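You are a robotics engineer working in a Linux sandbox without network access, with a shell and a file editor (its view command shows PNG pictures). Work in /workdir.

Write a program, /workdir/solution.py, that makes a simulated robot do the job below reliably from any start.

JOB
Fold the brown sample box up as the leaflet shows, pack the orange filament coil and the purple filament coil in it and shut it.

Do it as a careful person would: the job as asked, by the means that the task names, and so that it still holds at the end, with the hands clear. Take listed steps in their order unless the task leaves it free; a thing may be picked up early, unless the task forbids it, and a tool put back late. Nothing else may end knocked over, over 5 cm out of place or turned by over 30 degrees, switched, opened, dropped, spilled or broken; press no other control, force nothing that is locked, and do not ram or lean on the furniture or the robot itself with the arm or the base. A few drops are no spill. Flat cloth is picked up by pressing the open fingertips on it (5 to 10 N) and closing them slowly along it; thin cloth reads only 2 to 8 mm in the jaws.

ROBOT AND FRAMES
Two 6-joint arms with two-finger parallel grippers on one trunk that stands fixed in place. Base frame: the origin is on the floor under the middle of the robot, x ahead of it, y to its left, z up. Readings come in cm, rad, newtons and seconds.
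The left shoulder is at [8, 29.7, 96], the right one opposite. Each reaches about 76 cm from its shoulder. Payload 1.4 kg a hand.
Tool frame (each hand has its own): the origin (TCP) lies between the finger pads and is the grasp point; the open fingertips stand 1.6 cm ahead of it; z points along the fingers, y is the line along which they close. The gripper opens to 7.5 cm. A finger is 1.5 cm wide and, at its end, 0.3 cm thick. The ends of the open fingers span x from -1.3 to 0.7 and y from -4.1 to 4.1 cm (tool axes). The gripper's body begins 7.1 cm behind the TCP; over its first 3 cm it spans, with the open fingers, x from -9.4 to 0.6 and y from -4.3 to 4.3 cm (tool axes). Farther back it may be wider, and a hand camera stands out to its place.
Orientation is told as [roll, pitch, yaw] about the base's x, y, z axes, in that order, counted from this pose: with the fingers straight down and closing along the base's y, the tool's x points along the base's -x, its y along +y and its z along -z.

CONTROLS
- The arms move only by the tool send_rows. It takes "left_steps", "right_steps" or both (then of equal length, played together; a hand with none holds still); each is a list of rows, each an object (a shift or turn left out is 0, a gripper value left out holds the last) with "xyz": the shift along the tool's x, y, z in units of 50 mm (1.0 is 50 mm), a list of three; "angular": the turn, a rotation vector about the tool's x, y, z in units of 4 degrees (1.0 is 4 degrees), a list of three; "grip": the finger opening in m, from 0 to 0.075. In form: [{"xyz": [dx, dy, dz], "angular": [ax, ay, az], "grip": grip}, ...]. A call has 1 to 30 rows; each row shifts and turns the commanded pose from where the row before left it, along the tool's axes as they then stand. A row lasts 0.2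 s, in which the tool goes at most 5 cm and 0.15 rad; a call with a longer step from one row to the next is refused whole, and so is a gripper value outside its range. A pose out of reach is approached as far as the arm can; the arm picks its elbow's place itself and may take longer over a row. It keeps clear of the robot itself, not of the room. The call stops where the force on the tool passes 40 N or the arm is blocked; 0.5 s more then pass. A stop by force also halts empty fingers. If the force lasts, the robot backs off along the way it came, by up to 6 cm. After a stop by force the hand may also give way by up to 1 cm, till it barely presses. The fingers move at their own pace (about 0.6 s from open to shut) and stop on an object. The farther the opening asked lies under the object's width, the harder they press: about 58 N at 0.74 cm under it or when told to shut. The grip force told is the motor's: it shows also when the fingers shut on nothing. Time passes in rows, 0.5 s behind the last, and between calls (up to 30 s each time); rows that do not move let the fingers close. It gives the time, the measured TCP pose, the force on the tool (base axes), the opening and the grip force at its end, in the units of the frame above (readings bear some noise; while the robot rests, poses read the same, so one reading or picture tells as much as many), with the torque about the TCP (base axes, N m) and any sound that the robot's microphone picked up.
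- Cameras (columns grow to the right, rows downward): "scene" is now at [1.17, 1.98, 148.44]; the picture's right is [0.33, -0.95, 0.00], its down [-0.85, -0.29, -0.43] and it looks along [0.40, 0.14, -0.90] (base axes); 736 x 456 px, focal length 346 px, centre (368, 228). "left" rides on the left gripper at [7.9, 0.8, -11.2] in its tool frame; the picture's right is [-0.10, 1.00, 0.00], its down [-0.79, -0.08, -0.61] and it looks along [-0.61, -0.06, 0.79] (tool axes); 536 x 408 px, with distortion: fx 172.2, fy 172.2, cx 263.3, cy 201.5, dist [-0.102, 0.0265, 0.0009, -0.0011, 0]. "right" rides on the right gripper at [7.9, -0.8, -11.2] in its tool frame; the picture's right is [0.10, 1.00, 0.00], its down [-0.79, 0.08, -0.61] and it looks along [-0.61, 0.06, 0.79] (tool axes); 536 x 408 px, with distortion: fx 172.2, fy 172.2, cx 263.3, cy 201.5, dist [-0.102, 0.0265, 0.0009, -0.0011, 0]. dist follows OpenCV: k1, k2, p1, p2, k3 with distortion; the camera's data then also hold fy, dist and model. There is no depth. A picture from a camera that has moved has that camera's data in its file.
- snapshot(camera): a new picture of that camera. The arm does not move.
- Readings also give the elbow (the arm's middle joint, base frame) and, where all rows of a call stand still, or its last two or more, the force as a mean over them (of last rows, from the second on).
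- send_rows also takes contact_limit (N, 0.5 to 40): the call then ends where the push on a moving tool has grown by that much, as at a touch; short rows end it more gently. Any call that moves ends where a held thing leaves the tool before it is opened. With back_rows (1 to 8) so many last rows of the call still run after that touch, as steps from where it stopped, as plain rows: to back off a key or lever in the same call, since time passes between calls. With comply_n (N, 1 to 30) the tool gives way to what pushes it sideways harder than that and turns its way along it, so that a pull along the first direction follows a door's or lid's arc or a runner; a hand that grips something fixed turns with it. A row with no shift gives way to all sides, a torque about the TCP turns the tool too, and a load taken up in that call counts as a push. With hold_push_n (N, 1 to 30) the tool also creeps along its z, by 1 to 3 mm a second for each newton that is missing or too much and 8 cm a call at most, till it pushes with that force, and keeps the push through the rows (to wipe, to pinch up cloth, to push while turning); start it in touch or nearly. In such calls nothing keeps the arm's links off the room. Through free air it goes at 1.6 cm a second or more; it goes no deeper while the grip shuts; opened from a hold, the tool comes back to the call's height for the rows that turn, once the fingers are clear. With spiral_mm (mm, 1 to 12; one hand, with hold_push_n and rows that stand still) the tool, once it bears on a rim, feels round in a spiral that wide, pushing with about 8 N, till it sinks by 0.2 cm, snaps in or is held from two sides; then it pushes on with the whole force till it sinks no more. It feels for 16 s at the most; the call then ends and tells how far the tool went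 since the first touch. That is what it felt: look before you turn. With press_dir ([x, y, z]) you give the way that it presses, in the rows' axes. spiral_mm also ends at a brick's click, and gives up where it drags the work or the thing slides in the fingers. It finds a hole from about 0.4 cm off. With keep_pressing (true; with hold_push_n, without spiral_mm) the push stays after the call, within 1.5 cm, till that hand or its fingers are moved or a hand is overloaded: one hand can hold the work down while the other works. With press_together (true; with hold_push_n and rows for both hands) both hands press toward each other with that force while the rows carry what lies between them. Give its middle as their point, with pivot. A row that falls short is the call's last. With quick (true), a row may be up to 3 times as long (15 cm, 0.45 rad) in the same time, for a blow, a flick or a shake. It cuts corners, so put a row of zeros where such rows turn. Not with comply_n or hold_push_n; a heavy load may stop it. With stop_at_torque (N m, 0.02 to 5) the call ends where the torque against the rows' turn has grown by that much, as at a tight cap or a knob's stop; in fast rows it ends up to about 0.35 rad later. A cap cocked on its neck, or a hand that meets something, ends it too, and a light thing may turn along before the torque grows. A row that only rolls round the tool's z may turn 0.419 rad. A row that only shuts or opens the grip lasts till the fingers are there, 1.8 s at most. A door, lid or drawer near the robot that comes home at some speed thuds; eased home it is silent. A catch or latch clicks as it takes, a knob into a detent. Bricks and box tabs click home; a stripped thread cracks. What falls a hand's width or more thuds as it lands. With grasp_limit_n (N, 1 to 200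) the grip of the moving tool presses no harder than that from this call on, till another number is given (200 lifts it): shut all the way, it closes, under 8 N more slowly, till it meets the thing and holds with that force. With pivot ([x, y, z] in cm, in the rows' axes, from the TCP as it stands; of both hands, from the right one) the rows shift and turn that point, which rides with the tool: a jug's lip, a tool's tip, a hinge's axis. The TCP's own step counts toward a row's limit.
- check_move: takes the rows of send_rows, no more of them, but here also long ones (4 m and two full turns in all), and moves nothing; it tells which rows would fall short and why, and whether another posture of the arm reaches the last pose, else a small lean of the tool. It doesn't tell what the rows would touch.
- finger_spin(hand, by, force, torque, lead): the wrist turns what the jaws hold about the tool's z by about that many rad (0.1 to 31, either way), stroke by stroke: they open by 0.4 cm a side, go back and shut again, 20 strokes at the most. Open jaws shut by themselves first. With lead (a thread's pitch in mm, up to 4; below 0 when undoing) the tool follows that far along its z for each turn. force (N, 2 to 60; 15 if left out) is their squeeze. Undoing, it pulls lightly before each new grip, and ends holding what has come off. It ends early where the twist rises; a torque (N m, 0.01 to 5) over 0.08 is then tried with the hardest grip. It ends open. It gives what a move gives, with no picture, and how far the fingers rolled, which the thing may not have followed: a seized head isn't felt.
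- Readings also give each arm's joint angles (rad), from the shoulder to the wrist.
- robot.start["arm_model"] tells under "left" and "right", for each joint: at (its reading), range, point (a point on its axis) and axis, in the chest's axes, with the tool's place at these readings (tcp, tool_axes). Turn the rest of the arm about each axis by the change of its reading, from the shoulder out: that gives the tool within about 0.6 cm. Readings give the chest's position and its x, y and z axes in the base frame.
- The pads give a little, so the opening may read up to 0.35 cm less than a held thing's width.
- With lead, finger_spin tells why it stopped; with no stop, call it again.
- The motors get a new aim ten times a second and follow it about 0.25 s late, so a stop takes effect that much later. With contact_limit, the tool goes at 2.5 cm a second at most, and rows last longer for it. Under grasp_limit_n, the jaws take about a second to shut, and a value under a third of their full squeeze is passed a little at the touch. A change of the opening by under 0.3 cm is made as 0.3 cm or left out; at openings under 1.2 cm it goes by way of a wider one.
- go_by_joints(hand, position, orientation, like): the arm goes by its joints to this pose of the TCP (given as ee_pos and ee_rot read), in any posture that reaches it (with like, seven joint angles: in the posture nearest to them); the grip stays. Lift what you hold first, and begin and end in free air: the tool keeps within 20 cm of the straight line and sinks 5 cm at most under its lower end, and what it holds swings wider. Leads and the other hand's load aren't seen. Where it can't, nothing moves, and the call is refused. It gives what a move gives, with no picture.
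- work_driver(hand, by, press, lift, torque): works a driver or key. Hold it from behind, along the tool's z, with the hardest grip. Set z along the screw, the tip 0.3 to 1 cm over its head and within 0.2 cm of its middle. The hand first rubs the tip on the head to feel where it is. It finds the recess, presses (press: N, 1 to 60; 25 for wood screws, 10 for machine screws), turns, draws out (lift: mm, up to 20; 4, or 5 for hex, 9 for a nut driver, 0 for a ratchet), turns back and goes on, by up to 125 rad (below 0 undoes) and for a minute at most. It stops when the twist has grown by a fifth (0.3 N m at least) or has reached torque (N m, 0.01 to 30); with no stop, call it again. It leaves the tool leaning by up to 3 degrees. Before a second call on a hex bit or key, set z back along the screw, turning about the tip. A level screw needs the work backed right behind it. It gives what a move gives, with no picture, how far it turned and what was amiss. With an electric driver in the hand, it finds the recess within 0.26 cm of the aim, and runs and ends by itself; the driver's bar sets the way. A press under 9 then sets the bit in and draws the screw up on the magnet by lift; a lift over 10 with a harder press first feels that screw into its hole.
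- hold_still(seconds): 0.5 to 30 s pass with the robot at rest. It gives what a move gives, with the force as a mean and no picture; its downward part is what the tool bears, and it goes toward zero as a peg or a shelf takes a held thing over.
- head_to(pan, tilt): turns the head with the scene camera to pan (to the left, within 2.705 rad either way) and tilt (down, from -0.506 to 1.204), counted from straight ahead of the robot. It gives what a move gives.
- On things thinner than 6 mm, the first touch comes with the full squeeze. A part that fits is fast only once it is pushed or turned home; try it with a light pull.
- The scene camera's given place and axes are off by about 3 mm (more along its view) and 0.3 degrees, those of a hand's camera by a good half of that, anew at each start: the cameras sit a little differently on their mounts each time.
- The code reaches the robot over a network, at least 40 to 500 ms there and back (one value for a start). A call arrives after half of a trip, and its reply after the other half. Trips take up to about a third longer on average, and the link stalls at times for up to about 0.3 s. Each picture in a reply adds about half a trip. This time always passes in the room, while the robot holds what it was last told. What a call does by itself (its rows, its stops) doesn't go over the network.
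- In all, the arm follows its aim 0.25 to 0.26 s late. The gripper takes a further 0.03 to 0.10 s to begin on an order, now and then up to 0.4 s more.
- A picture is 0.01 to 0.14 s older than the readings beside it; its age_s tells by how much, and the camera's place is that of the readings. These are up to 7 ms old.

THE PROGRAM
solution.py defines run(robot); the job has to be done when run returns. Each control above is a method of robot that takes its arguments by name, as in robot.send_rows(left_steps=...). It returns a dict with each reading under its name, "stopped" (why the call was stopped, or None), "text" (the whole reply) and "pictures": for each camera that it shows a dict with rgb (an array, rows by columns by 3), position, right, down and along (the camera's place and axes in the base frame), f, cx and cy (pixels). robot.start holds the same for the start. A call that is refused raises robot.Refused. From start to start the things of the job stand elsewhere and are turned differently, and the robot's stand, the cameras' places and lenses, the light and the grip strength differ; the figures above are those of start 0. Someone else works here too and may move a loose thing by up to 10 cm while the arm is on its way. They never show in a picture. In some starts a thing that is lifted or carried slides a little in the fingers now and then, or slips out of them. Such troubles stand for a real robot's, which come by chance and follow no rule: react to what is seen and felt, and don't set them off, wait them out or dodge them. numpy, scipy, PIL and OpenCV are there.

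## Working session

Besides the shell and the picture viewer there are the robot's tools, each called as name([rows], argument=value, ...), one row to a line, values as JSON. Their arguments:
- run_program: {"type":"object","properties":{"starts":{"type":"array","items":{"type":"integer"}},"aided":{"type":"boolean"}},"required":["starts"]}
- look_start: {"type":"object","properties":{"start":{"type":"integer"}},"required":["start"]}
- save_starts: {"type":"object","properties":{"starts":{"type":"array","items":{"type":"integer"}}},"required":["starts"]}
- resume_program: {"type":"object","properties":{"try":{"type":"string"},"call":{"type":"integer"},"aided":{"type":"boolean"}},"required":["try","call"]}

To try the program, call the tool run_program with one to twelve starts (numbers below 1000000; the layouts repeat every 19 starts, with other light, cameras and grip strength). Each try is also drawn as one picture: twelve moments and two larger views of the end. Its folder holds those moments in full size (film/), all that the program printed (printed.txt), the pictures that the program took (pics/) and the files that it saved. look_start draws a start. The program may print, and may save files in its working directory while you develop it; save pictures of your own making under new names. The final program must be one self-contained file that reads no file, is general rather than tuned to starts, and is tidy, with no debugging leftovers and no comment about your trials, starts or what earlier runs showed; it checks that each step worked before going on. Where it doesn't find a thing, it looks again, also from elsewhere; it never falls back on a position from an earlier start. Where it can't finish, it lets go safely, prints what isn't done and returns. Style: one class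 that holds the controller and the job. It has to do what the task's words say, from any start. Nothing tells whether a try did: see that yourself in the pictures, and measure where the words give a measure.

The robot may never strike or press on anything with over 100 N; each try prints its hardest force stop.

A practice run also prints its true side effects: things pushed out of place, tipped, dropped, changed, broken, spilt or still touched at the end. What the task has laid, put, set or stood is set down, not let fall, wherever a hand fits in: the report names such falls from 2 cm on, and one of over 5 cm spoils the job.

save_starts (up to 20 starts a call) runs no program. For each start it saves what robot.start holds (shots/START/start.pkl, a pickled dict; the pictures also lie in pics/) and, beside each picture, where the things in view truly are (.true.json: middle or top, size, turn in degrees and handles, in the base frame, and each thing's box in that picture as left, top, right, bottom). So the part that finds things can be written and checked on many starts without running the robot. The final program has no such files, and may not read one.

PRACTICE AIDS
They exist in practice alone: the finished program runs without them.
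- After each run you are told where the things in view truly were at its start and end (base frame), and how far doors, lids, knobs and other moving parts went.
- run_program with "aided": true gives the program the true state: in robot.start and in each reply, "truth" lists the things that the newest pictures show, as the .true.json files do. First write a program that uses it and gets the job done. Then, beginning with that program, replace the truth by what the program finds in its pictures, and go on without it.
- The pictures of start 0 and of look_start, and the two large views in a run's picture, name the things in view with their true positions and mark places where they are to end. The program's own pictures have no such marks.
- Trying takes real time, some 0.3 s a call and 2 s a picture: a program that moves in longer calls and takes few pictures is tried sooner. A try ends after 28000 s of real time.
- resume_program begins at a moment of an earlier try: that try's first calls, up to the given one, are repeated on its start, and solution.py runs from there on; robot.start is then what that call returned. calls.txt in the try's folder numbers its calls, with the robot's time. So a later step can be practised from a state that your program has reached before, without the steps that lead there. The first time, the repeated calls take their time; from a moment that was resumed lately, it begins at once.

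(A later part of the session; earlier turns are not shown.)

```bash
cd /workdir; cat src/b_ctrl.py
```

```text
class BoxPacker:
    """Drives the arms, keeps the estimate and does the job."""

    def __init__(self, robot):
        self.robot = robot
        self.now = robot.start
        self.arms = {hand: arm_of(robot.start, hand) for hand in HANDS}
        self.state = np.zeros(SIZE)
        spread = np.zeros(SIZE)
        for hand in HANDS:
            spread[ERRORS[hand]] = [0.025, 0.025, 0.025, 0.05, 0.05, 0.05, 0.5, 0.5, 0.3, 0.12, 0.12, 0.12]
        spread[HEAD] = [0.25, 0.25, 0.35, 0.004, 0.004, 0.004]
        self.cov = np.diag(spread ** 2)
        self.sent = {hand: self.read_pose(hand) for hand in HANDS}  # the pose that the robot was last told
        self.unsure = {hand: True for hand in HANDS}  # whether its commanded pose may be another by now
        self.meant = {}  # the pose and grip at the end of the last plan
        self.aim = {hand: self.joints(hand) for hand in HANDS}
        self.lead = {hand: np.zeros(6) for hand in HANDS}  # the way in which each joint last went
        self.bias = {hand: np.zeros(6) for hand in HANDS}  # how far the joints are led to make the push
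        self.grip = {hand: OPEN for hand in HANDS}
        self.push = {hand: NO_PUSH for hand in HANDS}
        self.clicks = 0
        self.is_shut = False
        self.wary = True  # false when the head has just seen the things where the hand's camera missed them
        self.sprung = {}
        self.table = self.near_x = self.far_x = self.front_place = self.lid_place = None
        self.coils = {}

    # ---- arms ----

    def joints(self, hand):
        return np.array(self.now[hand + "_joint angles"])[JOINTS]

    def gap(self, hand):
        return self.now[hand + "_finger_gap"]

    def read_pose(self, hand):
        return (np.array(self.now[hand + "_ee_pos"], float),
                Rotation.from_euler("xyz", self.now[hand + "_ee_rot"]).as_matrix() @ DOWN)

    def true_chain(self, hand, joints, state=None):
        """forward() for these readings, with the arm's estimated errors."""
        errors = (self.state if state is None else state)[ERRORS[hand]]
        tcp, tool, points, axes = forward(self.arms[hand], joints + errors[:6] + sag(self.arms[hand], joints))
        return tcp + errors[6:9], tool, points + errors[6:9], axes

    def pose(self, hand):
        return self.true_chain(hand, self.joints(hand))[:2]

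    def aimed(self, hand):
        return self.true_chain(hand, self.aim[hand])[:2]

    def solve(self, hand, position, rotation, joints=None):
        """The readings at which the tool truly has this pose, and by how much it is missed."""
        arm, errors = self.arms[hand], self.state[ERRORS[hand]]
        joints = self.aim[hand] if joints is None else joints
        offset = errors[:6] + sag(arm, joints)
        low, high = arm.limits[:, 0] + 0.05, arm.limits[:, 1] - 0.05
        low[ELBOW] = 0.42
        joints, miss = inverse(arm, position - errors[6:9], rotation, joints + offset, low + offset, high + offset)
        return joints - offset, miss

    def plan(self, hand, waypoints, usual):
        """The rows along straight lines through the waypoints."""
        (position, rotation), joints = self.aimed(hand), self.aim[hand]
        grip, push, rows = self.grip[hand], self.push[hand], []
        for goal in waypoints:
            twist = rotvec(goal.rotation @ rotation.T)
            goal_grip = grip if goal.grip is None else goal.grip
            step = goal.step or usual
            count = int(max(1, np.ceil(max(np.linalg.norm(goal.position - position) / step,
                                           np.linalg.norm(twist) / min(0.11, 0.07 * step),
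                                           np.linalg.norm(goal.push - push) / 4, abs(goal_grip - grip) / 2.0))))
            count = 1 if step == ONE_ROW else count
            for part in np.arange(1, count + 1) / count:
                joints = self.solve(hand, position + part * (goal.position - position),
                                    turn(part * twist) @ rotation, joints)[0]
                rows.append(Row(joints, grip + part * (goal_grip - grip), push + part * (goal.push - push),
                                goal.contact))
            position, rotation, grip, push = goal.position, goal.rotation, goal_grip, goal.push
        return rows

    def command(self, hand, row):
        """The pose to command for a row: the soft joints are led by their friction and by the wanted push."""
        arm = self.arms[hand]
        tcp, tool, points, axes = forward(arm, row.joints)
        slope = jacobian(tcp + tool @ row.contact, points, axes)[:3]
        bias = row.push @ slope / JOINT_STIFFNESS
        bias *= MOST_LEAD / max(np.linalg.norm(slope @ bias), MOST_LEAD)
        change = row.joints + bias - self.aim[hand] - self.bias[hand]
        self.lead[hand] = np.clip(self.lead[hand] + change / 0.008, -1, 1)
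        self.aim[hand], self.bias[hand], self.grip[hand], self.push[hand] = row.joints, bias, row.grip, row.push
        joints = np.clip(row.joints + bias + self.lead[hand] * JOINT_FRICTION, *(arm.limits + [0.01, -0.01]).T)
        return forward(arm, joints)[:2]

    def subdivided(self, targets):
        """The commanded poses and grips, with more put between those that are too far apart for one row."""
        poses, dense = dict(self.sent), []
        for target in targets:
            moves = {hand: (position - poses[hand][0], rotvec(poses[hand][1].T @ rotation))
                     for hand, (position, rotation, _) in target.items()}
            count = int(max(max(np.linalg.norm(shift) / 4.9, np.linalg.norm(twist) / 0.147)
                            for shift, twist in moves.values())) + 1
            dense += [{hand: (poses[hand][0] + part * shift, poses[hand][1] @ turn(part * twist), target[hand][2])
                       for hand, (shift, twist) in moves.items()} for part in np.arange(1, count + 1) / count]
            poses.update(dense[-1])
        return dense

    def call(self, control, **arguments):
        """Use one of the robot's controls. A stop resets the commanded poses of both arms."""
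        self.now = control(**arguments)
        self.clicks += str(self.now.get("heard")).count("click")
        if self.now["stopped"]:
            self.sent = {hand: self.read_pose(hand) for hand in HANDS}
            self.unsure = {hand: True for hand in HANDS}

    def send(self, targets, **options):
        """One call of send_rows."""
        rows = {hand + "_steps": [] for hand in targets[0]}
        for target in targets:
            for hand, (position, rotation, grip) in target.items():
                before, axes = self.sent[hand]
                rows[hand + "_steps"].append({"xyz": ((position - before) @ axes / 5).tolist(),
                                              "angular": (np.degrees(rotvec(axes.T @ rotation)) / 4).tolist(),
                                              "grip": float(np.clip(grip / 100, 0, 0.075))})
                self.sent[hand] = (position, rotation)
        self.call(self.robot.send_rows, **rows, **options)

    def play(self, plans, **options):
        """Send the planned rows. Card that slides in the jaws, or a pose missed by a little, halts nothing."""
        targets = [{hand: (*self.command(hand, rows[min(index, len(rows) - 1)]), self.grip[hand])
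                    for hand, rows in plans.items()} for index in range(max(map(len, plans.values())))]
        self.meant.update(targets[-1])
        missed = 0.0
        while targets:
            eased = {hand: meant for hand, meant in self.meant.items()
                     if self.push[hand].any() and np.linalg.norm(meant[0] - self.sent[hand][0]) > 0.05}
            targets = self.subdivided([{**eased, **target} for target in targets])
            batch, targets = targets[:30], targets[30:]
            self.send(batch, **options)
            stopped, text = self.now["stopped"], self.now["text"]
            short = re.search(r"as far as the arm can: rows? (\d+)(?:.*?short by ([\d.]+) cm and ([\d.]+) rad)?", text)
            if stopped:
                row = re.search(r"stopped in row (\d+)", text)
                targets = batch[min(int(row[1]) if row else 0, len(batch) - 1):] + targets
                missed += 0.4 if "left the tool" in stopped else np.inf
            elif short:
                targets = batch[int(short[1]):] + targets
                self.sent.update({hand: target[:2] for hand, target in batch[int(short[1]) - 1].items()})
                self.unsure.update({hand: True for hand in batch[0]})
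                missed += float(short[2] or 1) + 5 * float(short[3] or 0)
            if missed > MOST_MISSED:
                for hand in plans:
                    self.forget(hand)
                    if self.grip[hand] or self.now[hand + "_grip_force"] < 15:
                        self.grip[hand] = min(self.gap(hand), OPEN)
                raise Halted(stopped or "a pose is out of reach")

    def forget(self, hand):
        """Plan on from where the hand is."""
        self.aim[hand] = self.joints(hand)
        self.lead[hand], self.bias[hand], self.push[hand] = np.zeros(6), np.zeros(6), NO_PUSH

    def anchor(self, hand):
        """In free air: if the commanded pose is in doubt, command the present pose anew."""
        if self.unsure[hand] or np.linalg.norm(self.pose(hand)[0] - self.aimed(hand)[0]) > ASTRAY:
            position, rotation = self.read_pose(hand)
            with suppress(self.robot.Refused):
                self.call(self.robot.go_by_joints, hand=hand, position=position.tolist(),
                          orientation=self.now[hand + "_ee_rot"], like=self.now[hand + "_joint angles"])
                if not self.now["stopped"]:
                    self.sent[hand], self.unsure[hand] = (position, rotation), False
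                self.forget(hand)

    def move(self, step=2.5, left=None, right=None, **options):
        """Take one or both hands through their waypoints."""
        self.play({hand: self.plan(hand, path, step) for hand, path in zip(HANDS, (left, right)) if path}, **options)

    def insist(self, **paths):
        """Move; after a halt, go on to the end of the paths with less push."""
        for _ in range(3):
            with suppress(Halted):
                return self.move(**paths)
            paths = {hand: [path[-1]._replace(push=0.7 * path[-1].push, step=1)] for hand, path in paths.items()}
        raise Halted("the hand is blocked")

    def reach(self, hand, path):
        """Move, and press on a little where friction leaves the hand short of the path's end."""
        self.move(**{hand: path})
        short = path[-1].position - self.pose(hand)[0]
        if np.linalg.norm(short) > 0.9:
            self.move(**{hand: [path[-1]._replace(push=5 * unit(short))] * 2})

    def pinch(self, hand, path):
        """Shut the jaws on the card at the path's end."""
        self.reach(hand, path)
        self.move(**{hand: [path[-1]._replace(grip=grip, step=None) for grip in (0.3, 0)]})
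        self.check_grasp(hand)

    def swing(self, **goals):
        """Go through free air by the joints, the fingertips no lower than at both ends."""
        def height(position, rotation):
            return (position + rotation @ TIPS)[2]

        plans, ends, lowest = {}, {}, {}
        for hand, goal in goals.items():
            lowest[hand] = min(height(*self.aimed(hand)), height(*goal[:2]))
            self.anchor(hand)
            ends[hand] = self.solve(hand, goal.position, goal.rotation)[0]
        count = int(max(np.abs(joints - self.aim[hand]).max() for hand, joints in ends.items()) / 0.08) + 2
        for hand, joints in ends.items():
            grip = self.grip[hand] if goals[hand].grip is None else goals[hand].grip
            path = np.linspace(self.aim[hand], joints, count + 1)[1:]
            for between in path[:-1]:
                position, rotation = self.true_chain(hand, between)[:2]
                sunk = lowest[hand] - height(position, rotation)
                if sunk > 0.2:
                    between[:] = self.solve(hand, position + [0, 0, sunk], rotation, between)[0]
            plans[hand] = [Row(between, grip, NO_PUSH, TIPS) for between in path]
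        self.play(plans)

    def wait(self, seconds):
        self.call(self.robot.hold_still, seconds=seconds)

    def back_off(self, hand, height=12):
        """Let go and rise into free air; shut, empty fingers stay shut."""
        grip = OPEN if self.gap(hand) > EMPTY else 0.0
        for _ in range(3):
            position, rotation = self.aimed(hand)
            rise = np.array([0, 0, TABLE + height - position[2]])
            with suppress(Halted):
                if rise[2] > 1:
                    path = [Waypoint(position + part * rise, rotation, grip, NO_PUSH, TIPS, ONE_ROW if part < 1 else 2)
                            for part in (0.02, 0.04, 0.06, 0.1, 1)]
                    self.move(**{hand: path}, grasp_limit_n=200)
                break
        self.anchor(hand)

    def check_grasp(self, hand, least=EMPTY, most=1.3):
        if not least < self.gap(hand) < most:
            raise Halted("the jaws do not hold what they should")

    # ---- the box frame ----

    def point(self, u, v, w):
        return yawed(self.state[2]) @ [u, v, w] + [self.state[0], self.state[1], TABLE]

    def local(self, point):
        return (point - self.point(0, 0, 0)) @ yawed(self.state[2])

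    def at(self, tip, rotation, grip=None, aside=0.0, push=(0, 0, 0), step=None):
        """The waypoint that puts the fingertips (or a point aside of them along the tool's y) at a place on the box."""
        yaw, contact = yawed(self.state[2]), np.array([0, aside, TIP])
        return Waypoint(self.point(*tip) - yaw @ rotation @ contact, yaw @ rotation, grip, yaw @ push, contact, step)

    @staticmethod
    def above(x, y, height, rotation, grip=None, step=None, press=0.0):
        """The waypoint that puts the fingertips so high over a place on the table."""
        return Waypoint([x, y, TABLE + height] - rotation @ TIPS, rotation, grip, np.array([0, 0, -press]), TIPS, step)

    def tip(self, hand, aside=0.0):
        position, rotation = self.pose(hand)
        return self.local(position + rotation @ [0, aside, TIP])

    def fold(self, name):
        return self.state[FOLDS.start + NAMES.index(name)]

    def expect(self, name, angle, spread):
        """Set a fold's estimate to what a move should have made of it, for the next picture to check."""
        index = FOLDS.start + NAMES.index(name)
        self.cov[index, :] = self.cov[:, index] = 0
        self.state[index], self.cov[index, index] = angle, spread ** 2

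    def off_place(self, place):
        """How far the box is from this x, y and yaw."""
        return np.linalg.norm((self.state[BOX] - place) * [1, 1, 0.4])

    def loosen(self, shift, yaw):
        """Allow that the box has slid by about so much."""
        self.cov[BOX, BOX] += np.diag([shift, shift, yaw]) ** 2

    # ---- seeing ----

    def picture(self, name):
        return camera_of(self.robot.snapshot(camera=name)["pictures"][name])

    def corrected(self, name, camera, state):
        """The camera where it truly is by this state, and how its shift and turn depend on the state.

        Six more entries behind the state hold what the arm's errors do not explain in this one picture."""
        slope = np.hstack([np.zeros((6, SIZE)), np.eye(6)])
        position, axes = camera.position, camera.axes
        if name in HANDS:
            read_tcp, read_tool = forward(self.arms[name], self.joints(name))[:2]
            tcp, tool, points, joint_axes = self.true_chain(name, self.joints(name), state)
            position = tcp + tool @ ((position - read_tcp) @ read_tool + state[ERRORS[name]][9:])
            axes = tool @ read_tool.T @ axes
            slope[:, ERRORS[name]] = np.hstack([jacobian(position, points, joint_axes),
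                                                np.vstack([np.hstack([np.eye(3), tool]), np.zeros((3, 6))])])
        else:
            position, axes = position + state[HEAD][:3], turn(state[HEAD][3:]) @ axes
            slope[:, HEAD] = np.eye(6)
        moved = {"position": position + state[SIZE:SIZE + 3], "axes": turn(state[SIZE + 3:]) @ axes}
        return SimpleNamespace(**{**vars(camera), **moved}), slope

    def fit(self, name, camera, guess, guess_cov):
        """Lay the box's edges on a picture, beginning with a guess."""
        features = colour_features(camera.rgb)
        prior = np.r_[guess, np.zeros(6)]
        unexplained = np.repeat([0.12, 0.006] if name in HANDS else [0.02, 0.0003], 3)
        cov = np.diag(np.r_[np.zeros(SIZE), unexplained ** 2] + 1e-8)
        cov[:SIZE, :SIZE] += guess_cov
        information = np.linalg.inv(cov)
        state = prior.copy()
        spreads = np.sqrt(np.diag(cov)[FOLDS])

        def look(reach, panels=None):
            view, slope = self.corrected(name, camera, state)
            edges = edge_profiles(view, features, state, reach, panels)
            if edges is not None:
                edges.slope = edges.by_camera @ slope
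                edges.slope[:, :FOLDS.stop] += edges.by_state
            return edges

        # Place the panels whose folds are known, then search each doubtful fold, then refine all together.
        sure = ~(CARRIED & (spreads > 4)).any(1)
        edges = look(1, sure)
        if edges is not None:
            rigid = cov.copy()
            rigid[FOLDS, :] = rigid[:, FOLDS] = 0
            doubt = np.sqrt(np.percentile(np.einsum("ni,ij,nj->n", edges.slope, rigid, edges.slope), 75))
            if doubt > 2:
                state += self.best_guess(look(min(int(3 * doubt) + 3, 45), sure), rigid)
        for index in np.flatnonzero(spreads > 4):
            sure = ~(CARRIED & (spreads > 4) & (np.arange(len(NAMES)) > index)).any(1)
            angles = state[FOLDS.start + index] + np.arange(-9 * spreads[index], 4.01 * spreads[index], 2.5)
            scores = []
            for angle in angles[angles > -4]:
                state[FOLDS.start + index] = angle
                edges = look(2, CARRIED[:, index] & sure)
                found = 0 if edges is None else panel_match(edges, index)
                scores.append(found - min(0.15 * ((angle - prior[FOLDS.start + index]) / spreads[index]) ** 2, 1.2))
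            state[FOLDS.start + index] = angles[angles > -4][np.argmax(scores)]
        for reach in (8, 5, 4, 3, 3):
            edges = look(reach)
            if edges is None:
                return Fit(0.0, guess, guess_cov)
            response = np.maximum(edges.response - 0.12 - (reach > 5) * np.median(edges.response, 1, keepdims=True), 0)
            step = np.zeros(len(state))
            for width in reach / np.array([2, 2, 3]):
                expected = edges.slope @ step
                window = np.exp(-(edges.offsets - expected[:, None]) ** 2 / (2 * max(width, 1.5) ** 2))
                peak = (response * window).argmax(1)
                near = response ** 4 * (np.abs(edges.offsets - edges.offsets[peak][:, None]) < 1.6)
                offset = near @ edges.offsets / (near.sum(1) + 1e-12)
                weight = np.minimum(response[np.arange(len(peak)), peak] / 0.2, 1)
                weight = weight / (1 + ((offset - expected) / max(width / 2, 0.7)) ** 2)
                total = edges.slope.T @ (edges.slope * weight[:, None]) / 4 + information
                step = np.linalg.solve(total, edges.slope.T @ (weight * offset) / 4 - information @ (state - prior))
            state += step
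        self.drawn = (self.corrected(name, camera, state)[0], state, edges, offset, weight)  # DEV
        wide = look(7) or edges
        clear = wide.response[:, np.abs(wide.offsets) <= 1].max(1) - np.median(wide.response, 1) > 0.08
        share = sum(found.sum() / (each.response.any(1).sum() + 20)
                    for found, each in ((weight > 0.4, edges), (clear, wide))) / 2
        return Fit(share, state[:SIZE], np.linalg.inv(total)[:SIZE, :SIZE])

    def adopt(self, fits):
        """Make the best of these fits the estimate, if it shows the box."""
        best = max(fits, key=lambda fit: fit.share)
        if best.share > FOUND:
            self.state, self.cov = best.state, best.cov
        return best.share > FOUND

    def track(self, name, camera):
        """Update the estimate from a picture; where the edges fit poorly, also try the box farther off."""
        fits = [self.fit(name, camera, self.state, self.cov)]
        for shift, yaw in ((1.5, 3), (3, 6)):
            if max(fit.share for fit in fits) < SURE:
                cov = self.cov.copy()
                cov[BOX, BOX] += np.diag([shift, shift, yaw]) ** 2
                fit = self.fit(name, camera, self.state, cov)
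                fits.append(fit._replace(share=fit.share - 0.02 * shift))
        return self.adopt(fits)

    @staticmethod
    def best_guess(edges, cov):
        """The step within a wide uncertainty that lays most edges on something like them."""
        random = np.random.default_rng(0)
        values, vectors = np.linalg.eigh(cov)
        root = vectors * np.sqrt(np.maximum(values, 0))
        _, strengths, directions = np.linalg.svd(edges.slope @ root, full_matrices=False)
        basis = root @ directions[:6].T
        slope = edges.slope @ basis
        strengths = np.maximum(strengths[:basis.shape[1]] / np.sqrt(len(slope)), 1e-3)
        response = np.maximum(np.minimum(edges.response, 0.7) - np.median(edges.response, 1, keepdims=True), 0)
        guesses = random.normal(size=(6000, basis.shape[1])) * 1.3
        for blur, keep in ((4, 150), (3, 60), (2, 20), (1, 5), (0.7, 1)):
            smooth = cv2.GaussianBlur(response, (0, 0), sigmaX=2 * blur, sigmaY=1e-3) * np.sqrt(blur + 1)
            index = np.rint((guesses @ slope.T - edges.offsets[0]) * 2).astype(int).clip(0, len(edges.offsets) - 1)
            score = smooth[np.arange(len(slope)), index].sum(1) - 0.3 * (guesses ** 2).sum(1)
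            best = guesses[np.argsort(-score)[:keep]]
            guesses = np.repeat(best, 3000 // keep, 0)
            scatter = random.normal(size=guesses.shape) * np.minimum(0.5 * blur / strengths, 0.5)
            guesses = np.vstack([best, guesses + scatter])
        return basis @ best[0]

    def glance(self, hand):
        return self.track(hand, self.picture(hand))

    def look(self, hand):
        """See the box from that hand, and halt the step if it is not about where it was."""
        if not self.glance(hand) and self.wary:
            raise Halted("the box is not where it was")

    def rectified(self, name, camera):
        """The camera where it truly is by the estimate."""
        return self.corrected(name, camera, np.r_[self.state, np.zeros(6)])[0]

    def park(self, *hands):
        for hand in hands:
            self.back_off(hand, 17)
        self.swing(**{hand: self.above(*PARKED[hand], 20, lean(0, pitch=15)) for hand in hands})

    def overviews(self):
        """Pictures from the head, turned one way after the other."""
        for pan, tilt in HEAD_TURNS:
            if np.abs(np.subtract(self.now["head pan, tilt"], (pan, tilt))).max() > 0.03:
                self.call(self.robot.head_to, pan=pan, tilt=tilt)
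            yield self.picture("scene")

    def locate(self, turns):
        """With the hands out of the way, search the table for the box, turned by any of so many degrees."""
        self.park(*HANDS)
        cov = self.cov.copy()
        cov[BOX, :] = cov[:, BOX] = 0
        cov[BOX, BOX] = np.diag([1.0, 1.0, 2.5]) ** 2
        for camera in self.overviews():
            places = [self.state[BOX]] + likely_places(self.rectified("scene", camera), self.state, turns)
            if self.adopt([self.fit("scene", camera, np.r_[place, self.state[BOX.stop:]], cov) for place in places]):
                return self.rectified("scene", camera)
        raise Stuck("the box cannot be found")

    def find_coils(self, *colours):
        """Search the table for these coils; one that lies level nowhere may lean on the box."""
        missing = set(colours)
        self.park("right")
        for camera in self.overviews():
            for colour in list(missing):
                middle = find_coil(self.rectified("scene", camera), colour)
                if middle is not None:
                    self.coils[colour] = middle
                    missing.remove(colour)
            if not missing:
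                return
            self.park("left")
        for colour in missing:
            middle = find_leaning_coil(self.rectified("scene", camera), colour, self.state[BOX])
            if middle is None:
                raise Stuck(f"the {colour} coil cannot be found")
            self.coils[colour] = middle
```

```bash
cd /workdir; cat src/a_head.py; sed -n 283,293p src/c_job.py; diff <(grep -n -A14 'def panel_match' src_071/a_head.py) <(grep -n -A14 'def panel_match' src/a_head.py); grep -n 'found' src_071/b_ctrl.py
```

```text
"""Fold a flat mailer box, pack two filament coils in it and shut it.

A jointed model of the box is laid on the pictures of the head and hand cameras. That gives the box's place, the
angle of every fold and the errors of both arms, and all moves are planned from this estimate.

Lengths are in cm, forces in N and, apart from the joints, angles in degrees. The box frame has its origin on the
table under the middle of the box's floor: u runs towards the far side wall, v towards the lid, w up.
Side -1 is near the robot, side +1 far; end -1 is at the front wall, end +1 at the back wall.
"""
import re
from collections import namedtuple
from contextlib import suppress
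from itertools import product
from types import SimpleNamespace

import cv2
import numpy as np
from scipy.spatial.transform import Rotation

TABLE = 74.0
CARD = 0.3
TIP = 1.6  # the fingertips stand this far ahead of the TCP
HANDS = ("left", "right")
DOWN = np.diag([-1.0, 1.0, -1.0])
JOINTS = [0, 1, 3, 4, 5, 6]  # the readings of the six joints that move
ELBOW = 2
COIL_RADIUS, COIL_WALL, COIL_HEIGHT = 5.4, 4.55, 1.7  # the wall's middle lies at COIL_WALL
COILS = {"orange": (0, 1, 0), "purple": (0, 0, -1)}  # the colour feature in which each stands out
COIL_PLACE = np.array([0, 0.4])  # where the coils are to lie in the box
EAR_IN = 62  # an ear that is folded this far lets the wall behind it come up
OPEN = 7.5
EMPTY = 0.12  # jaws that read less hold no card
COIL_GRIP = (1.1, 2.6)  # jaws that hold a coil's wall read between these
FOUND, SURE = 0.52, 0.58  # a picture shows the box, or beyond doubt, if this share of its edges is found
PARKED = {"left": (27, 46), "right": (27, -40)}
HEAD_TURNS = ((0.15, 1.12), (0.55, 1.0), (-0.3, 1.0))
CELL = 0.3  # a view from above has one pixel for so much of the table
TOP_X, TOP_Y = np.arange(12, 90, CELL), np.arange(-55, 75, CELL)


def unit(vector):
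    vector = np.asarray(vector, float)
    return vector / np.maximum(np.linalg.norm(vector, axis=-1, keepdims=True), 1e-9)


def turn(rotvec):
    """The rotation matrix of a rotation vector."""
    return cv2.Rodrigues(np.asarray(rotvec, float))[0]


def rotvec(matrix):
    return Rotation.from_matrix(matrix).as_rotvec()


def about(axis, degrees):
    return turn(unit(axis) * np.radians(degrees))


def yawed(degrees):
    return about([0, 0, 1], degrees)


def polar(radius, degrees):
    return radius * np.array([np.cos(np.radians(degrees)), np.sin(np.radians(degrees))])


def bearing_of(vector):
    return np.degrees(np.arctan2(vector[1], vector[0]))


def steps(start, end, most):
    """Evenly spaced values after start up to end, at most so far apart."""
    return np.linspace(start, end, int(abs(end - start) / most) + 2)[1:]


def nearest_rotation(matrix):
    left, _, right = np.linalg.svd(np.asarray(matrix, float))
    return left @ right


def box_panels():
    """name: (parent, a point on the crease, the crease's axis, outline), all on the flat blank."""
    def mirrored(half):
        return half + [(-u, v) for u, v in reversed(half)]

    panels = {
        "floor": (None, (0, 0), (1, 0), mirrored([(7.65, -8.15), (7.65, 8.15)])),
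        "front": ("floor", (0, -8.15), (-1, 0), mirrored([(7.65, -13.96), (7.65, -8.15)])),
        "top": ("front", (0, -13.96), (-1, 0), mirrored([(7.35, -14.64), (7.35, -13.96)])),
        "inner": ("top", (0, -14.64), (-1, 0), mirrored([(7.15, -20.25), (7.3, -14.64)])),
        "back": ("floor", (0, 8.15), (1, 0), mirrored([(7.65, 8.15), (7.65, 13.97)])),
        "lid": ("back", (0, 13.97), (1, 0), mirrored([(7.2, 13.97), (7.2, 29.29)])),
        "flap": ("lid", (0, 29.29), (1, 0), mirrored([(6.75, 29.29), (5.6, 34.3)])),
    }
    side = [(7.65, -7.82), (13.45, -7.82), (13.45, 7.82), (7.65, 7.82)]
    ear = [(7.95, 7.82), (13.25, 7.82), (13.25, 12.1), (12.2, 13.72), (7.95, 13.72)]
    wing = [(7.2, 14.55), (8.2, 14.7), (9.3, 15.4), (10.9, 17.4), (12.2, 19.9), (12.2, 26.6), (7.2, 28.6)]
    for s in (-1, 1):
        panels["side", s] = ("floor", (7.65 * s, 0), (0, -s), [(s * u, v) for u, v in side])
        panels["wing", s] = ("lid", (7.2 * s, 0), (0, -s), [(s * u, v) for u, v in wing])
        for end in (-1, 1):
            panels["ear", s, end] = (("side", s), (0, 7.82 * end), (end, 0), [(s * u, end * v) for u, v in ear])
    return panels


PANELS = box_panels()


def panel_frames(folds):
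    """name: (rotation, shift) that carry a point of the flat blank's mid-plane into the box frame."""
    frames = {None: (np.eye(3), np.array([0, 0, CARD / 2]))}
    for name, (parent, point, axis, _) in PANELS.items():
        rotation, shift = frames[parent]
        fold = about([*axis, 0], folds.get(name, 0.0))
        point = np.array([*point, 0.0])
        frames[name] = (rotation @ fold, shift + rotation @ (point - fold @ point))
    return frames


def panel_sides(name):
    """The start, end and outward normal of each side of a panel's outline."""
    corners = np.array(PANELS[name][3], float)
    ends = np.roll(corners, -1, 0)
    normals = unit((ends - corners)[:, ::-1]) * [1, -1]
    normals *= np.sign(((corners - corners.mean(0)) * normals).sum(1))[:, None]
    return corners, ends, normals


def edge_samples(spacing):
    """Points along cut edges and creases: panel, point, direction, outward normal, is a crease."""
    def on_crease(name, point):
        _, origin, axis, outline = PANELS[name]
        off = np.subtract(outline + [point], origin)
        across, along = off @ [axis[1], -axis[0]], off @ axis
        hinged = along[:-1][np.abs(across[:-1]) < 0.01]
        return name != "floor" and abs(across[-1]) < 0.01 and hinged.min() < along[-1] < hinged.max()

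    found = []
    for index, name in enumerate(PANELS):
        children = [child for child in PANELS if PANELS[child][0] == name]
        for start, end, normal in zip(*panel_sides(name)):
            length = np.linalg.norm(end - start)
            count = int(length / spacing)
            for part in (np.arange(count) + 0.5) / max(count, 1):
                point = start + part * (end - start)
                if not any(on_crease(child, point) for child in children):
                    found.append((index, [*point, 0], [*unit(end - start), 0], [*normal, 0], on_crease(name, point)))
    return [np.array(column) for column in zip(*found)]


SIDES = {name: panel_sides(name) for name in PANELS}
SAMPLES = edge_samples(0.9)
NAMES = list(PANELS)
CARRIED = np.eye(len(NAMES), dtype=bool)  # [panel, crease]: folding that crease moves that panel
for _index, _name in enumerate(NAMES[1:], 1):
    CARRIED[_index] |= CARRIED[NAMES.index(PANELS[_name][0])]

# The estimate: the box's x, y and yaw, the folds (degrees), and for each arm its errors
# (six joint zeros in rad, the base's shift, the camera's shift on its mount), then the head camera's shift and turn.
BOX = slice(0, 3)
FOLDS = slice(3, 3 + len(NAMES))
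ERRORS = {"left": slice(FOLDS.stop, FOLDS.stop + 12), "right": slice(FOLDS.stop + 12, FOLDS.stop + 24)}
HEAD = slice(FOLDS.stop + 24, FOLDS.stop + 30)
SIZE = HEAD.stop
JOINT_FRICTION = np.array([0.006, 0.020, 0.016, 0.032, 0.016, 0.019])  # rad that a joint trails its command
JOINT_STIFFNESS = np.array([8000, 8000, 8000, 760, 760, 760])  # N cm per rad
MOST_LEAD = 13  # a command farther than this from the tool counts as a blocked arm
ASTRAY = 3  # a hand in free air this far from its aim has lost its commanded pose
MOST_MISSED = 4  # a move that falls short of its poses by more than this in all is halted
ONE_ROW = 99  # a step so long that a waypoint takes a single row
NO_PUSH, TIPS, PALM = np.zeros(3), np.array([0, 0, TIP]), np.array([0.6, 0, -7.1])

# A pose with the jaws' opening, the force to push with, where that acts on the tool, and the step of a row.
Waypoint = namedtuple("Waypoint", "position rotation grip push contact step")
Row = namedtuple("Row", "joints grip push contact")
Fit = namedtuple("Fit", "share state cov")

# Where the left hand works on the panels that it raises from the table: a point on the crease, the bearing
# away from it, the panel's width, the tool's yaw, and how far the tool may roll there.
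Crease = namedtuple("Crease", "place bearing width yaw roll")
CREASES = {"flap": Crease((0, 29.29), 90, 5.0, 0, 60), "inner": Crease((-2, -14.55), -90, 5.7, 0, 45),
           **{("side", s): Crease((7.65 * s, 3), 90 - 90 * s, 5.8, -90, 55) for s in (-1, 1)},
           **{("wing", s): Crease((7.2 * s, 23), 90 - 90 * s, 5.0, -90, 60) for s in (-1, 1)}}


def camera_of(picture):
    axes = nearest_rotation(np.array([picture["right"], picture["down"], picture["along"]]).T)
    return SimpleNamespace(position=np.array(picture["position"], float), axes=axes, f=picture["f"],
                           centre=np.array([picture["cx"], picture["cy"]]), rgb=picture["rgb"],
                           dist=np.array(picture.get("dist", np.zeros(5)), float))


def project(camera, points):
    """The pixels of points in the base frame."""
    local = (points - camera.position) @ camera.axes
    depth = np.maximum(local[..., 2], 1e-3)
    x, y = local[..., 0] / depth, local[..., 1] / depth
    r2 = np.minimum(x * x + y * y, 20)
    k1, k2, p1, p2, k3 = camera.dist
    gain = 1 + r2 * (k1 + r2 * (k2 + r2 * k3))
    return camera.centre + camera.f * np.stack([x * gain + 2 * p1 * x * y + p2 * (r2 + 2 * x * x),
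                                                y * gain + 2 * p2 * x * y + p1 * (r2 + 2 * y * y)], -1)


def colour_features(rgb):
    """Brightness, redness and greenness on a log scale, so that the light's strength drops out."""
    log = np.log(cv2.GaussianBlur(rgb.astype(np.float32), (0, 0), 0.6) + 12)
    red, green, blue = cv2.split(log)
    return cv2.merge([(red + green + blue) / 3, 2 * (red - blue), 3 * green - 1.5 * (red + blue)])


def placed_panels(state):
    """Rotation and shift of every panel in the base frame."""
    frames = panel_frames(dict(zip(NAMES, state[FOLDS])))
    yaw = yawed(state[2])
    return (np.array([yaw @ frames[name][0] for name in NAMES]),
            np.array([yaw @ frames[name][1] + [state[0], state[1], TABLE] for name in NAMES]))


def edge_profiles(camera, features, state, reach, panels=None):
    """For each edge sample in view: how much the picture looks like that edge, reach pixels to either side."""
    rotations, shifts = placed_panels(state)
    chosen = slice(None) if panels is None else panels[SAMPLES[0]]
    panel, point, along, outward, crease = (column[chosen] for column in SAMPLES)
    point, along, outward = (np.einsum("nij,nj->ni", rotations[panel], v) for v in (point, along, outward))
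    point += shifts[panel]
    view = unit(camera.position - point)
    distance = np.linalg.norm(camera.position - point, axis=1)
    seen = view @ camera.axes[:, 2] < -0.3
    for index, name in enumerate(NAMES):
        start, eye = (point - shifts[index]) @ rotations[index], (camera.position - shifts[index]) @ rotations[index]
        part = start[:, 2] / (start[:, 2] - eye[2] + 1e-9)
        hit = start[:, :2] + part[:, None] * (eye[:2] - start[:, :2])
        corners, _, normals = SIDES[name]
        inside = ((hit[:, None] - corners) * normals).sum(2).max(1) < 0.3
        seen &= ~(inside & (np.abs(start[:, 2]) > 0.2) & (part > 0) & (part < 1) & (panel != index))
    face = rotations[panel][:, :, 2]
    facing = (face * view).sum(1)
    rim = point + face * np.sign(facing)[:, None] * CARD / 2
    point = np.where((((outward * view).sum(1) > 0) & ~crease)[:, None], point, rim)
    pixel = project(camera, point)
    seen &= (pixel > 5).all(1) & (pixel < np.array(features.shape[1::-1]) - 5).all(1)
    if seen.sum() < 3:
        return None
    panel, point, along, outward, crease, rim, pixel, distance, facing = (
        v[seen] for v in (panel, point, along, outward, crease, rim, pixel, distance, facing))
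    tangent = unit(project(camera, point + 0.1 * along) - pixel)
    normal = tangent[:, ::-1] * [1, -1]
    normal *= np.sign(((project(camera, point + 0.1 * outward) - pixel) * normal).sum(1) + 1e-9)[:, None]
    thickness = np.abs(((project(camera, rim) - pixel) * normal).sum(1))
    scale = np.clip(0.13 * camera.f / distance, 0.75, 2.0)
    offsets = np.arange(-reach, reach + 0.01, 0.5)
    smear = (np.linspace(-2.4, 2.4, 5) * scale[:, None])[:, None, :, None] * tangent[:, None, None]

    def colours(aside):
        grid = pixel[:, None, None] + (offsets + aside[:, None])[:, :, None, None] * normal[:, None, None] + smear
        taken = cv2.remap(features, grid.reshape(len(pixel), -1, 2).astype(np.float32), None, cv2.INTER_LINEAR,
                          borderMode=cv2.BORDER_REPLICATE)
        return taken.reshape(len(pixel), len(offsets), 5, 3).mean(2)

    inner, middle, outer = (colours(k * (thickness + 1.5 * scale)) for k in (-1, 0, 1))
    before, after = colours(-3 * scale)[..., 0], colours(3 * scale)[..., 0]
    cut = np.linalg.norm(inner - outer, axis=2) + 2 * np.maximum(np.minimum(inner, outer) - middle, 0)[..., 0]
    groove = 2.5 * np.maximum((before + after) / 2 - middle[..., 0] - np.abs(before - after) / 4, 0)
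    flat = crease & (np.abs(state[FOLDS])[panel] < 20)
    response = np.sqrt(np.where(flat[:, None], groove, cut)) * ((inner[..., 1] > 0.25) & (outer[..., 1] > 0.15))
    slope = np.stack([((project(camera, point + 0.01 * e) - pixel) * normal).sum(1) / 0.01 for e in np.eye(3)], 1)
    hinges = [(shifts[i] + rotations[i] @ [*PANELS[name][1], 0], rotations[i] @ [*PANELS[name][2], 0])
              for i, name in enumerate(NAMES)]
    by_state = np.zeros((len(pixel), FOLDS.stop))
    by_state[:, :2] = slope[:, :2]
    by_state[:, 2] = np.radians(np.cross(point - [state[0], state[1], 0], slope)[:, 2])
    for index, (origin, axis) in enumerate(hinges[1:], 1):
        by_state[:, FOLDS.start + index] = np.radians(np.cross(point - origin, slope) @ axis) * CARRIED[panel, index]
    by_camera = -np.hstack([slope, np.cross(point - camera.position, slope)])
    return SimpleNamespace(panel=panel, point=point, along=along, pixel=pixel, normal=normal, offsets=offsets,
                           response=response, by_state=by_state, by_camera=by_camera, crease=crease, facing=facing)


def panel_match(edges, index):
    """How well a panel and what it carries lie on the picture. Seen edge-on, it would match its own crease."""
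    distinct = np.where(edges.crease & (edges.panel == index), 1, np.clip(np.abs(edges.facing) / 0.1, 0.55, 1))
    return (distinct * (np.minimum(edges.response.max(1), 0.7) - 0.3))[edges.response.any(1)].sum()


def top_view(camera, height=0.0):
    """The picture's colour features laid on a level plane, over TOP_X and TOP_Y; zero where it shows nothing."""
    grid = np.stack(np.meshgrid(TOP_X, TOP_Y, [TABLE + height], indexing="ij"), -1)[:, :, 0]
    pixels = project(camera, grid)
    pixels[unit(grid - camera.position) @ camera.axes[:, 2] < 0.35] = -9
    return cv2.remap(colour_features(camera.rgb), pixels.astype(np.float32), None, cv2.INTER_LINEAR)


def peak_of(scores):
    """The best of the scores over a view from above, and its x and y."""
    row, column = np.unravel_index(scores.argmax(), scores.shape)
    return scores[row, column], np.array([TOP_X[row], TOP_Y[column]])


def tint_of(features, colour):
    """How much of a coil's colour each pixel has; of orange, only what is more than the wood's."""
    tint = features @ np.float32(COILS[colour])
    return np.clip(tint - (np.median(tint[tint > 0.3]) if colour == "orange" and (tint > 0.3).any() else 0), 0, 2)


def find_coil(camera, colour, base=0.0):
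    """The middle of a level ring of this colour whose underside is so high, or None."""
    tint = tint_of(top_view(camera, base + COIL_HEIGHT / 2), colour)
    radius = np.hypot(*np.mgrid[-24:25, -24:25]) * CELL
    inside, wall, outside = (cv2.filter2D(tint, -1, np.float32(band / band.sum()), borderType=cv2.BORDER_CONSTANT)
                             for band in (radius < 3.2, np.abs(radius - COIL_WALL) < 0.85, np.abs(radius - 6.5) < 0.6))
    score, middle = peak_of(cv2.GaussianBlur(wall - np.maximum(inside, outside), (0, 0), 1))
    return middle if score > 0.45 else None


def find_leaning_coil(camera, colour, box):
    """The middle of a ring of this colour that leans on a wall of the box at this x, y and yaw, or None."""
    tint = tint_of(colour_features(camera.rgb), colour)
    circle = np.array([[*polar(1, angle), 0] for angle in range(0, 360, 15)])
    off, along = np.mgrid[0.5:5.5:0.5, -8:8:0.5].reshape(2, -1)
    found = []
    for wall, side, tilt in product(box[2] + np.arange(0, 360, 90), (-1, 1), range(20, 71, 10)):
        height = TABLE + 1 + polar(COIL_WALL, tilt)[1]
        middles = np.c_[7.8 + side * off, along, 0 * off] @ yawed(wall).T + [*box[:2], height]
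        ring = circle @ (yawed(wall) @ about([0, 1, 0], side * tilt)).T
        inside, rim, outside = (cv2.remap(tint, np.float32(project(camera, middles[:, None] + radius * ring)), None,
                                          cv2.INTER_LINEAR).mean(1) for radius in (2.3, COIL_WALL, 7))
        scores = rim - np.maximum(inside, outside)
        found.append((scores.max(), *middles[scores.argmax(), :2]))
    score, *middle = max(found)
    return np.array(middle) if score > 0.55 else None


def find_table(camera):
    """The x of the table's near edge, the y of its right edge, and the x at which the white leaflet begins."""
    view = top_view(camera)

    def edge(places, lines, inside):
        profile = np.percentile(lines @ [1, 0.3, 0.5], 70, axis=1)
        on_table = profile > np.median(profile[np.abs(places - inside) < 6]) - 0.27
        return places[np.cumsum(np.where(on_table, 1, -1)[places < inside]).argmin()]

    near = edge(TOP_X, view[:, np.abs(TOP_Y - 12) < 30], 44)
    right = edge(TOP_Y, view[np.abs(TOP_X - near - 25) < 20].swapaxes(0, 1), -8)
    wood = np.median(view[np.abs(TOP_X - near - 20) < 18][:, np.abs(TOP_Y - right - 30) < 28], (0, 1))
    white = (view[..., 1] < 0.5 * wood[1]) & (view[..., 0] > wood[0] - 0.15) & (view[..., 2] > -0.6)
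    white = cv2.morphologyEx(np.uint8(white), cv2.MORPH_OPEN, np.ones((2, 8), np.uint8))
    rows = white[:, np.abs(TOP_Y - 22) < 18].any(1) & (TOP_X > near + 20)
    return SimpleNamespace(near=near, right=right, far=TOP_X[rows.argmax() if rows.any() else -1])


def likely_places(camera, state, turns, count=4):
    """Where the box's edges, turned by any of so many degrees, best match the picture: x, y and yaw."""
    edges = edge_profiles(camera, colour_features(camera.rgb), state, 0)
    if edges is None:
        return []
    ends = [point + (point - camera.position) * (point[:, 2:] - TABLE) / (camera.position[2] - point[:, 2:])
            for point in (edges.point, edges.point + 0.1 * edges.along)]
    points, directions = (ends[0][:, :2] - state[:2]) @ [1, 1j], unit(ends[1] - ends[0])[:, :2] @ [1, 1j]
    view = top_view(camera)
    normals = cv2.Sobel(view, -1, 0, 1, scale=1 / 8) + 1j * cv2.Sobel(view, -1, 1, 0, scale=1 / 8)
    field = -(normals ** 2).sum(2)
    field *= (view[..., 1] > 0.25) / (np.abs(field) + 0.03 ** 2)
    field = cv2.GaussianBlur(np.dstack([field.real, field.imag]).astype(np.float32), (0, 0), 1.2)
    reach, found = int(np.abs(points).max() / CELL) + 2, []
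    for angle in turns:
        spin = np.exp(1j * np.radians(angle))
        kernel = np.zeros((2 * reach + 1,) * 2, np.complex64)
        cells = points * spin / CELL + reach * (1 + 1j)
        kernel[np.rint(cells.real).astype(int), np.rint(cells.imag).astype(int)] = (directions * spin) ** 2
        score, place = peak_of(sum(cv2.filter2D(field[..., k], -1, part.copy(), borderType=cv2.BORDER_CONSTANT)
                                   for k, part in enumerate((kernel.real, kernel.imag))))
        found.append((score, *place, state[2] + angle))
    best = []
    for score, *place in sorted(found, reverse=True):
        if all(np.linalg.norm(np.subtract(place, other)[:3] * [1, 1, 0.3]) > 3 for other in best):
            best.append(np.array(place))
    return best[:count]


def arm_of(start, hand):
    """The arm's chain in the base frame."""
    model, chest = start["arm_model"][hand], np.array(start["chest position"])
    return SimpleNamespace(at=np.array(model["at"])[JOINTS], limits=np.array(model["range"])[JOINTS],
                           points=np.array(model["point"])[JOINTS] + chest, axes=unit(np.array(model["axis"])[JOINTS]),
                           tcp=np.array(model["tcp"]) + chest, tool=nearest_rotation(np.array(model["tool_axes"]).T))


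def forward(arm, joints):
    """The TCP, the tool's axes, and a point on and the direction of each joint's axis."""
    rotation, shift, points, axes = np.eye(3), np.zeros(3), [], []
    for point, axis, angle in zip(arm.points, arm.axes, joints - arm.at):
        points.append(rotation @ point + shift)
        axes.append(rotation @ axis)
        rotation = rotation @ turn(axis * angle)
        shift = points[-1] - rotation @ point
    return rotation @ arm.tcp + shift, rotation @ arm.tool, np.array(points), np.array(axes)


def jacobian(point, points, axes):
    arms = point - points
    return np.vstack([(axes[:, [1, 2, 0]] * arms[:, [2, 0, 1]] - axes[:, [2, 0, 1]] * arms[:, [1, 2, 0]]).T, axes.T])


def inverse(arm, position, rotation, joints, low, high):
    """Joint angles between low and high for a pose, and by how much (cm) they miss it."""
    weights = np.array([1, 1, 1, 12, 12, 12])
    for _ in range(40):
        tcp, tool, points, axes = forward(arm, joints)
        error = np.r_[position - tcp, cv2.Rodrigues(rotation @ tool.T)[0][:, 0]] * weights
        if error @ error < 1e-4:
            break
        slope = jacobian(tcp, points, axes) * weights[:, None]
        step = np.linalg.solve(slope.T @ slope + 0.5 * np.eye(6), slope.T @ error)
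        stuck = ((joints <= low) & (step < 0)) | ((joints >= high) & (step > 0))
        if stuck.any():
            slope[:, stuck] = 0
            step = np.linalg.solve(slope.T @ slope + 0.5 * np.eye(6), slope.T @ error)
        if np.abs(step).max() < 2e-4:
            break
        joints = np.clip(joints + step * min(1, 0.4 / np.abs(step).max()), low, high)
    return joints, np.linalg.norm(error)


def sag(arm, joints):
    """How far the hand's weight bends the wrist joints beyond their readings."""
    _, tool, points, axes = forward(arm, joints)
    moment = np.cross(points[5] - points, [0, 0, -1.0]) + np.cross(2.2 * tool[:, 2], [0, 0, -1.0])
    return (moment * axes).sum(1) * [0, 0, 0, 0.0025, 0.0025, 0]


def lean(yaw, towards=0.0, tilt=0.0, pitch=0.0):
    """The upright tool turned by yaw (0: its camera on the -u side), its fingers then tilted towards a bearing,
    and last pitched away from its camera."""
    return yawed(towards) @ about([0, -1, 0], tilt) @ yawed(yaw - towards) @ DOWN @ about([0, -1, 0], pitch)


def raised(waypoint, height):
    return waypoint._replace(position=waypoint.position + [0, 0, height])


def inner_face(front, top, total, radius):
    """A place (v, w) on the outside of the inner wall; total is the top's and the inner wall's fold."""
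    return ([-8.15, CARD / 2] + polar(5.81, 180 - front) + polar(0.68, 180 - front - top)
            + polar(radius, 180 - front - total) + polar(CARD / 2, 270 - front - total))


def lid_face(back, lid, radius, flap=None):
    """A place (v, w) just outside the lid or, if its fold is given, the flap."""
    point, angle = [8.15, CARD / 2] + polar(5.82, back), back + lid
    if flap is not None:
        point, angle = point + polar(15.32, angle), angle + flap
    return point + polar(radius, angle) + polar(CARD / 2 + 0.3, angle - 90)


class Halted(Exception):
    """A step ended early and has to be tried again."""


class Stuck(Exception):
    """The job cannot go on."""
    # ---- the ears ----

    def on_ear(self, ear, angle, height, grip, press=0.0, step=None):
        """The jaws across an ear that stands at this angle, the fingertips so far up its side wall."""
        _, side, end = ear
        rotation, shift = panel_frames({("side", side): min(self.fold(("side", side)) + 5, 90), ear: angle})[ear]
        x, z = np.array([0, side * end, 0]), np.array([-side, 0, 0])
        tip = rotation @ [side * (7.65 + height), end * (7.82 + (3.4 if side < 0 else 4.4)), 0] + shift
        tool = np.array([x, np.cross(z, x), z]).T @ about([0, 1, 0], -20 * (side > 0))
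        return self.at(tip, rotation @ tool, grip, push=(0, 0, -press), step=step)

0a1,15
> 280:def panel_match(edges, index):
> 281-    """How well a panel and what it carries lie on the picture. Seen edge-on, it would match its own crease."""
> 282-    distinct = np.where(edges.crease & (edges.panel == index), 1, np.clip(np.abs(edges.facing) / 0.1, 0.55, 1))
> 283-    return (distinct * (np.minimum(edges.response.max(1), 0.7) - 0.3))[edges.response.any(1)].sum()
> 284-
> 285-
> 286-def top_view(camera, height=0.0):
> 287-    """The picture's colour features laid on a level plane, over TOP_X and TOP_Y; zero where it shows nothing."""
> 288-    grid = np.stack(np.meshgrid(TOP_X, TOP_Y, [TABLE + height], indexing="ij"), -1)[:, :, 0]
> 289-    pixels = project(camera, grid)
> 290-    pixels[unit(grid - camera.position) @ camera.axes[:, 2] < 0.35] = -9
> 291-    return cv2.remap(colour_features(camera.rgb), pixels.astype(np.float32), None, cv2.INTER_LINEAR)
> 292-
> 293-
> 294-def peak_of(scores):
335:                found = 0 if edges is None else (np.minimum(edges.response.max(1), 0.7) - 0.3)[edges.response.any(1)].sum()
336:                scores.append(found - min(0.15 * ((angle - prior[FOLDS.start + index]) / spreads[index]) ** 2, 1.2))
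357:        share = sum(found.sum() / (each.response.any(1).sum() + 20) for found, each in ((weight > 0.4, edges), (clear, wide))) / 2
432:        raise Stuck("the box cannot be found")
447:        raise Stuck("a coil cannot be found")
```

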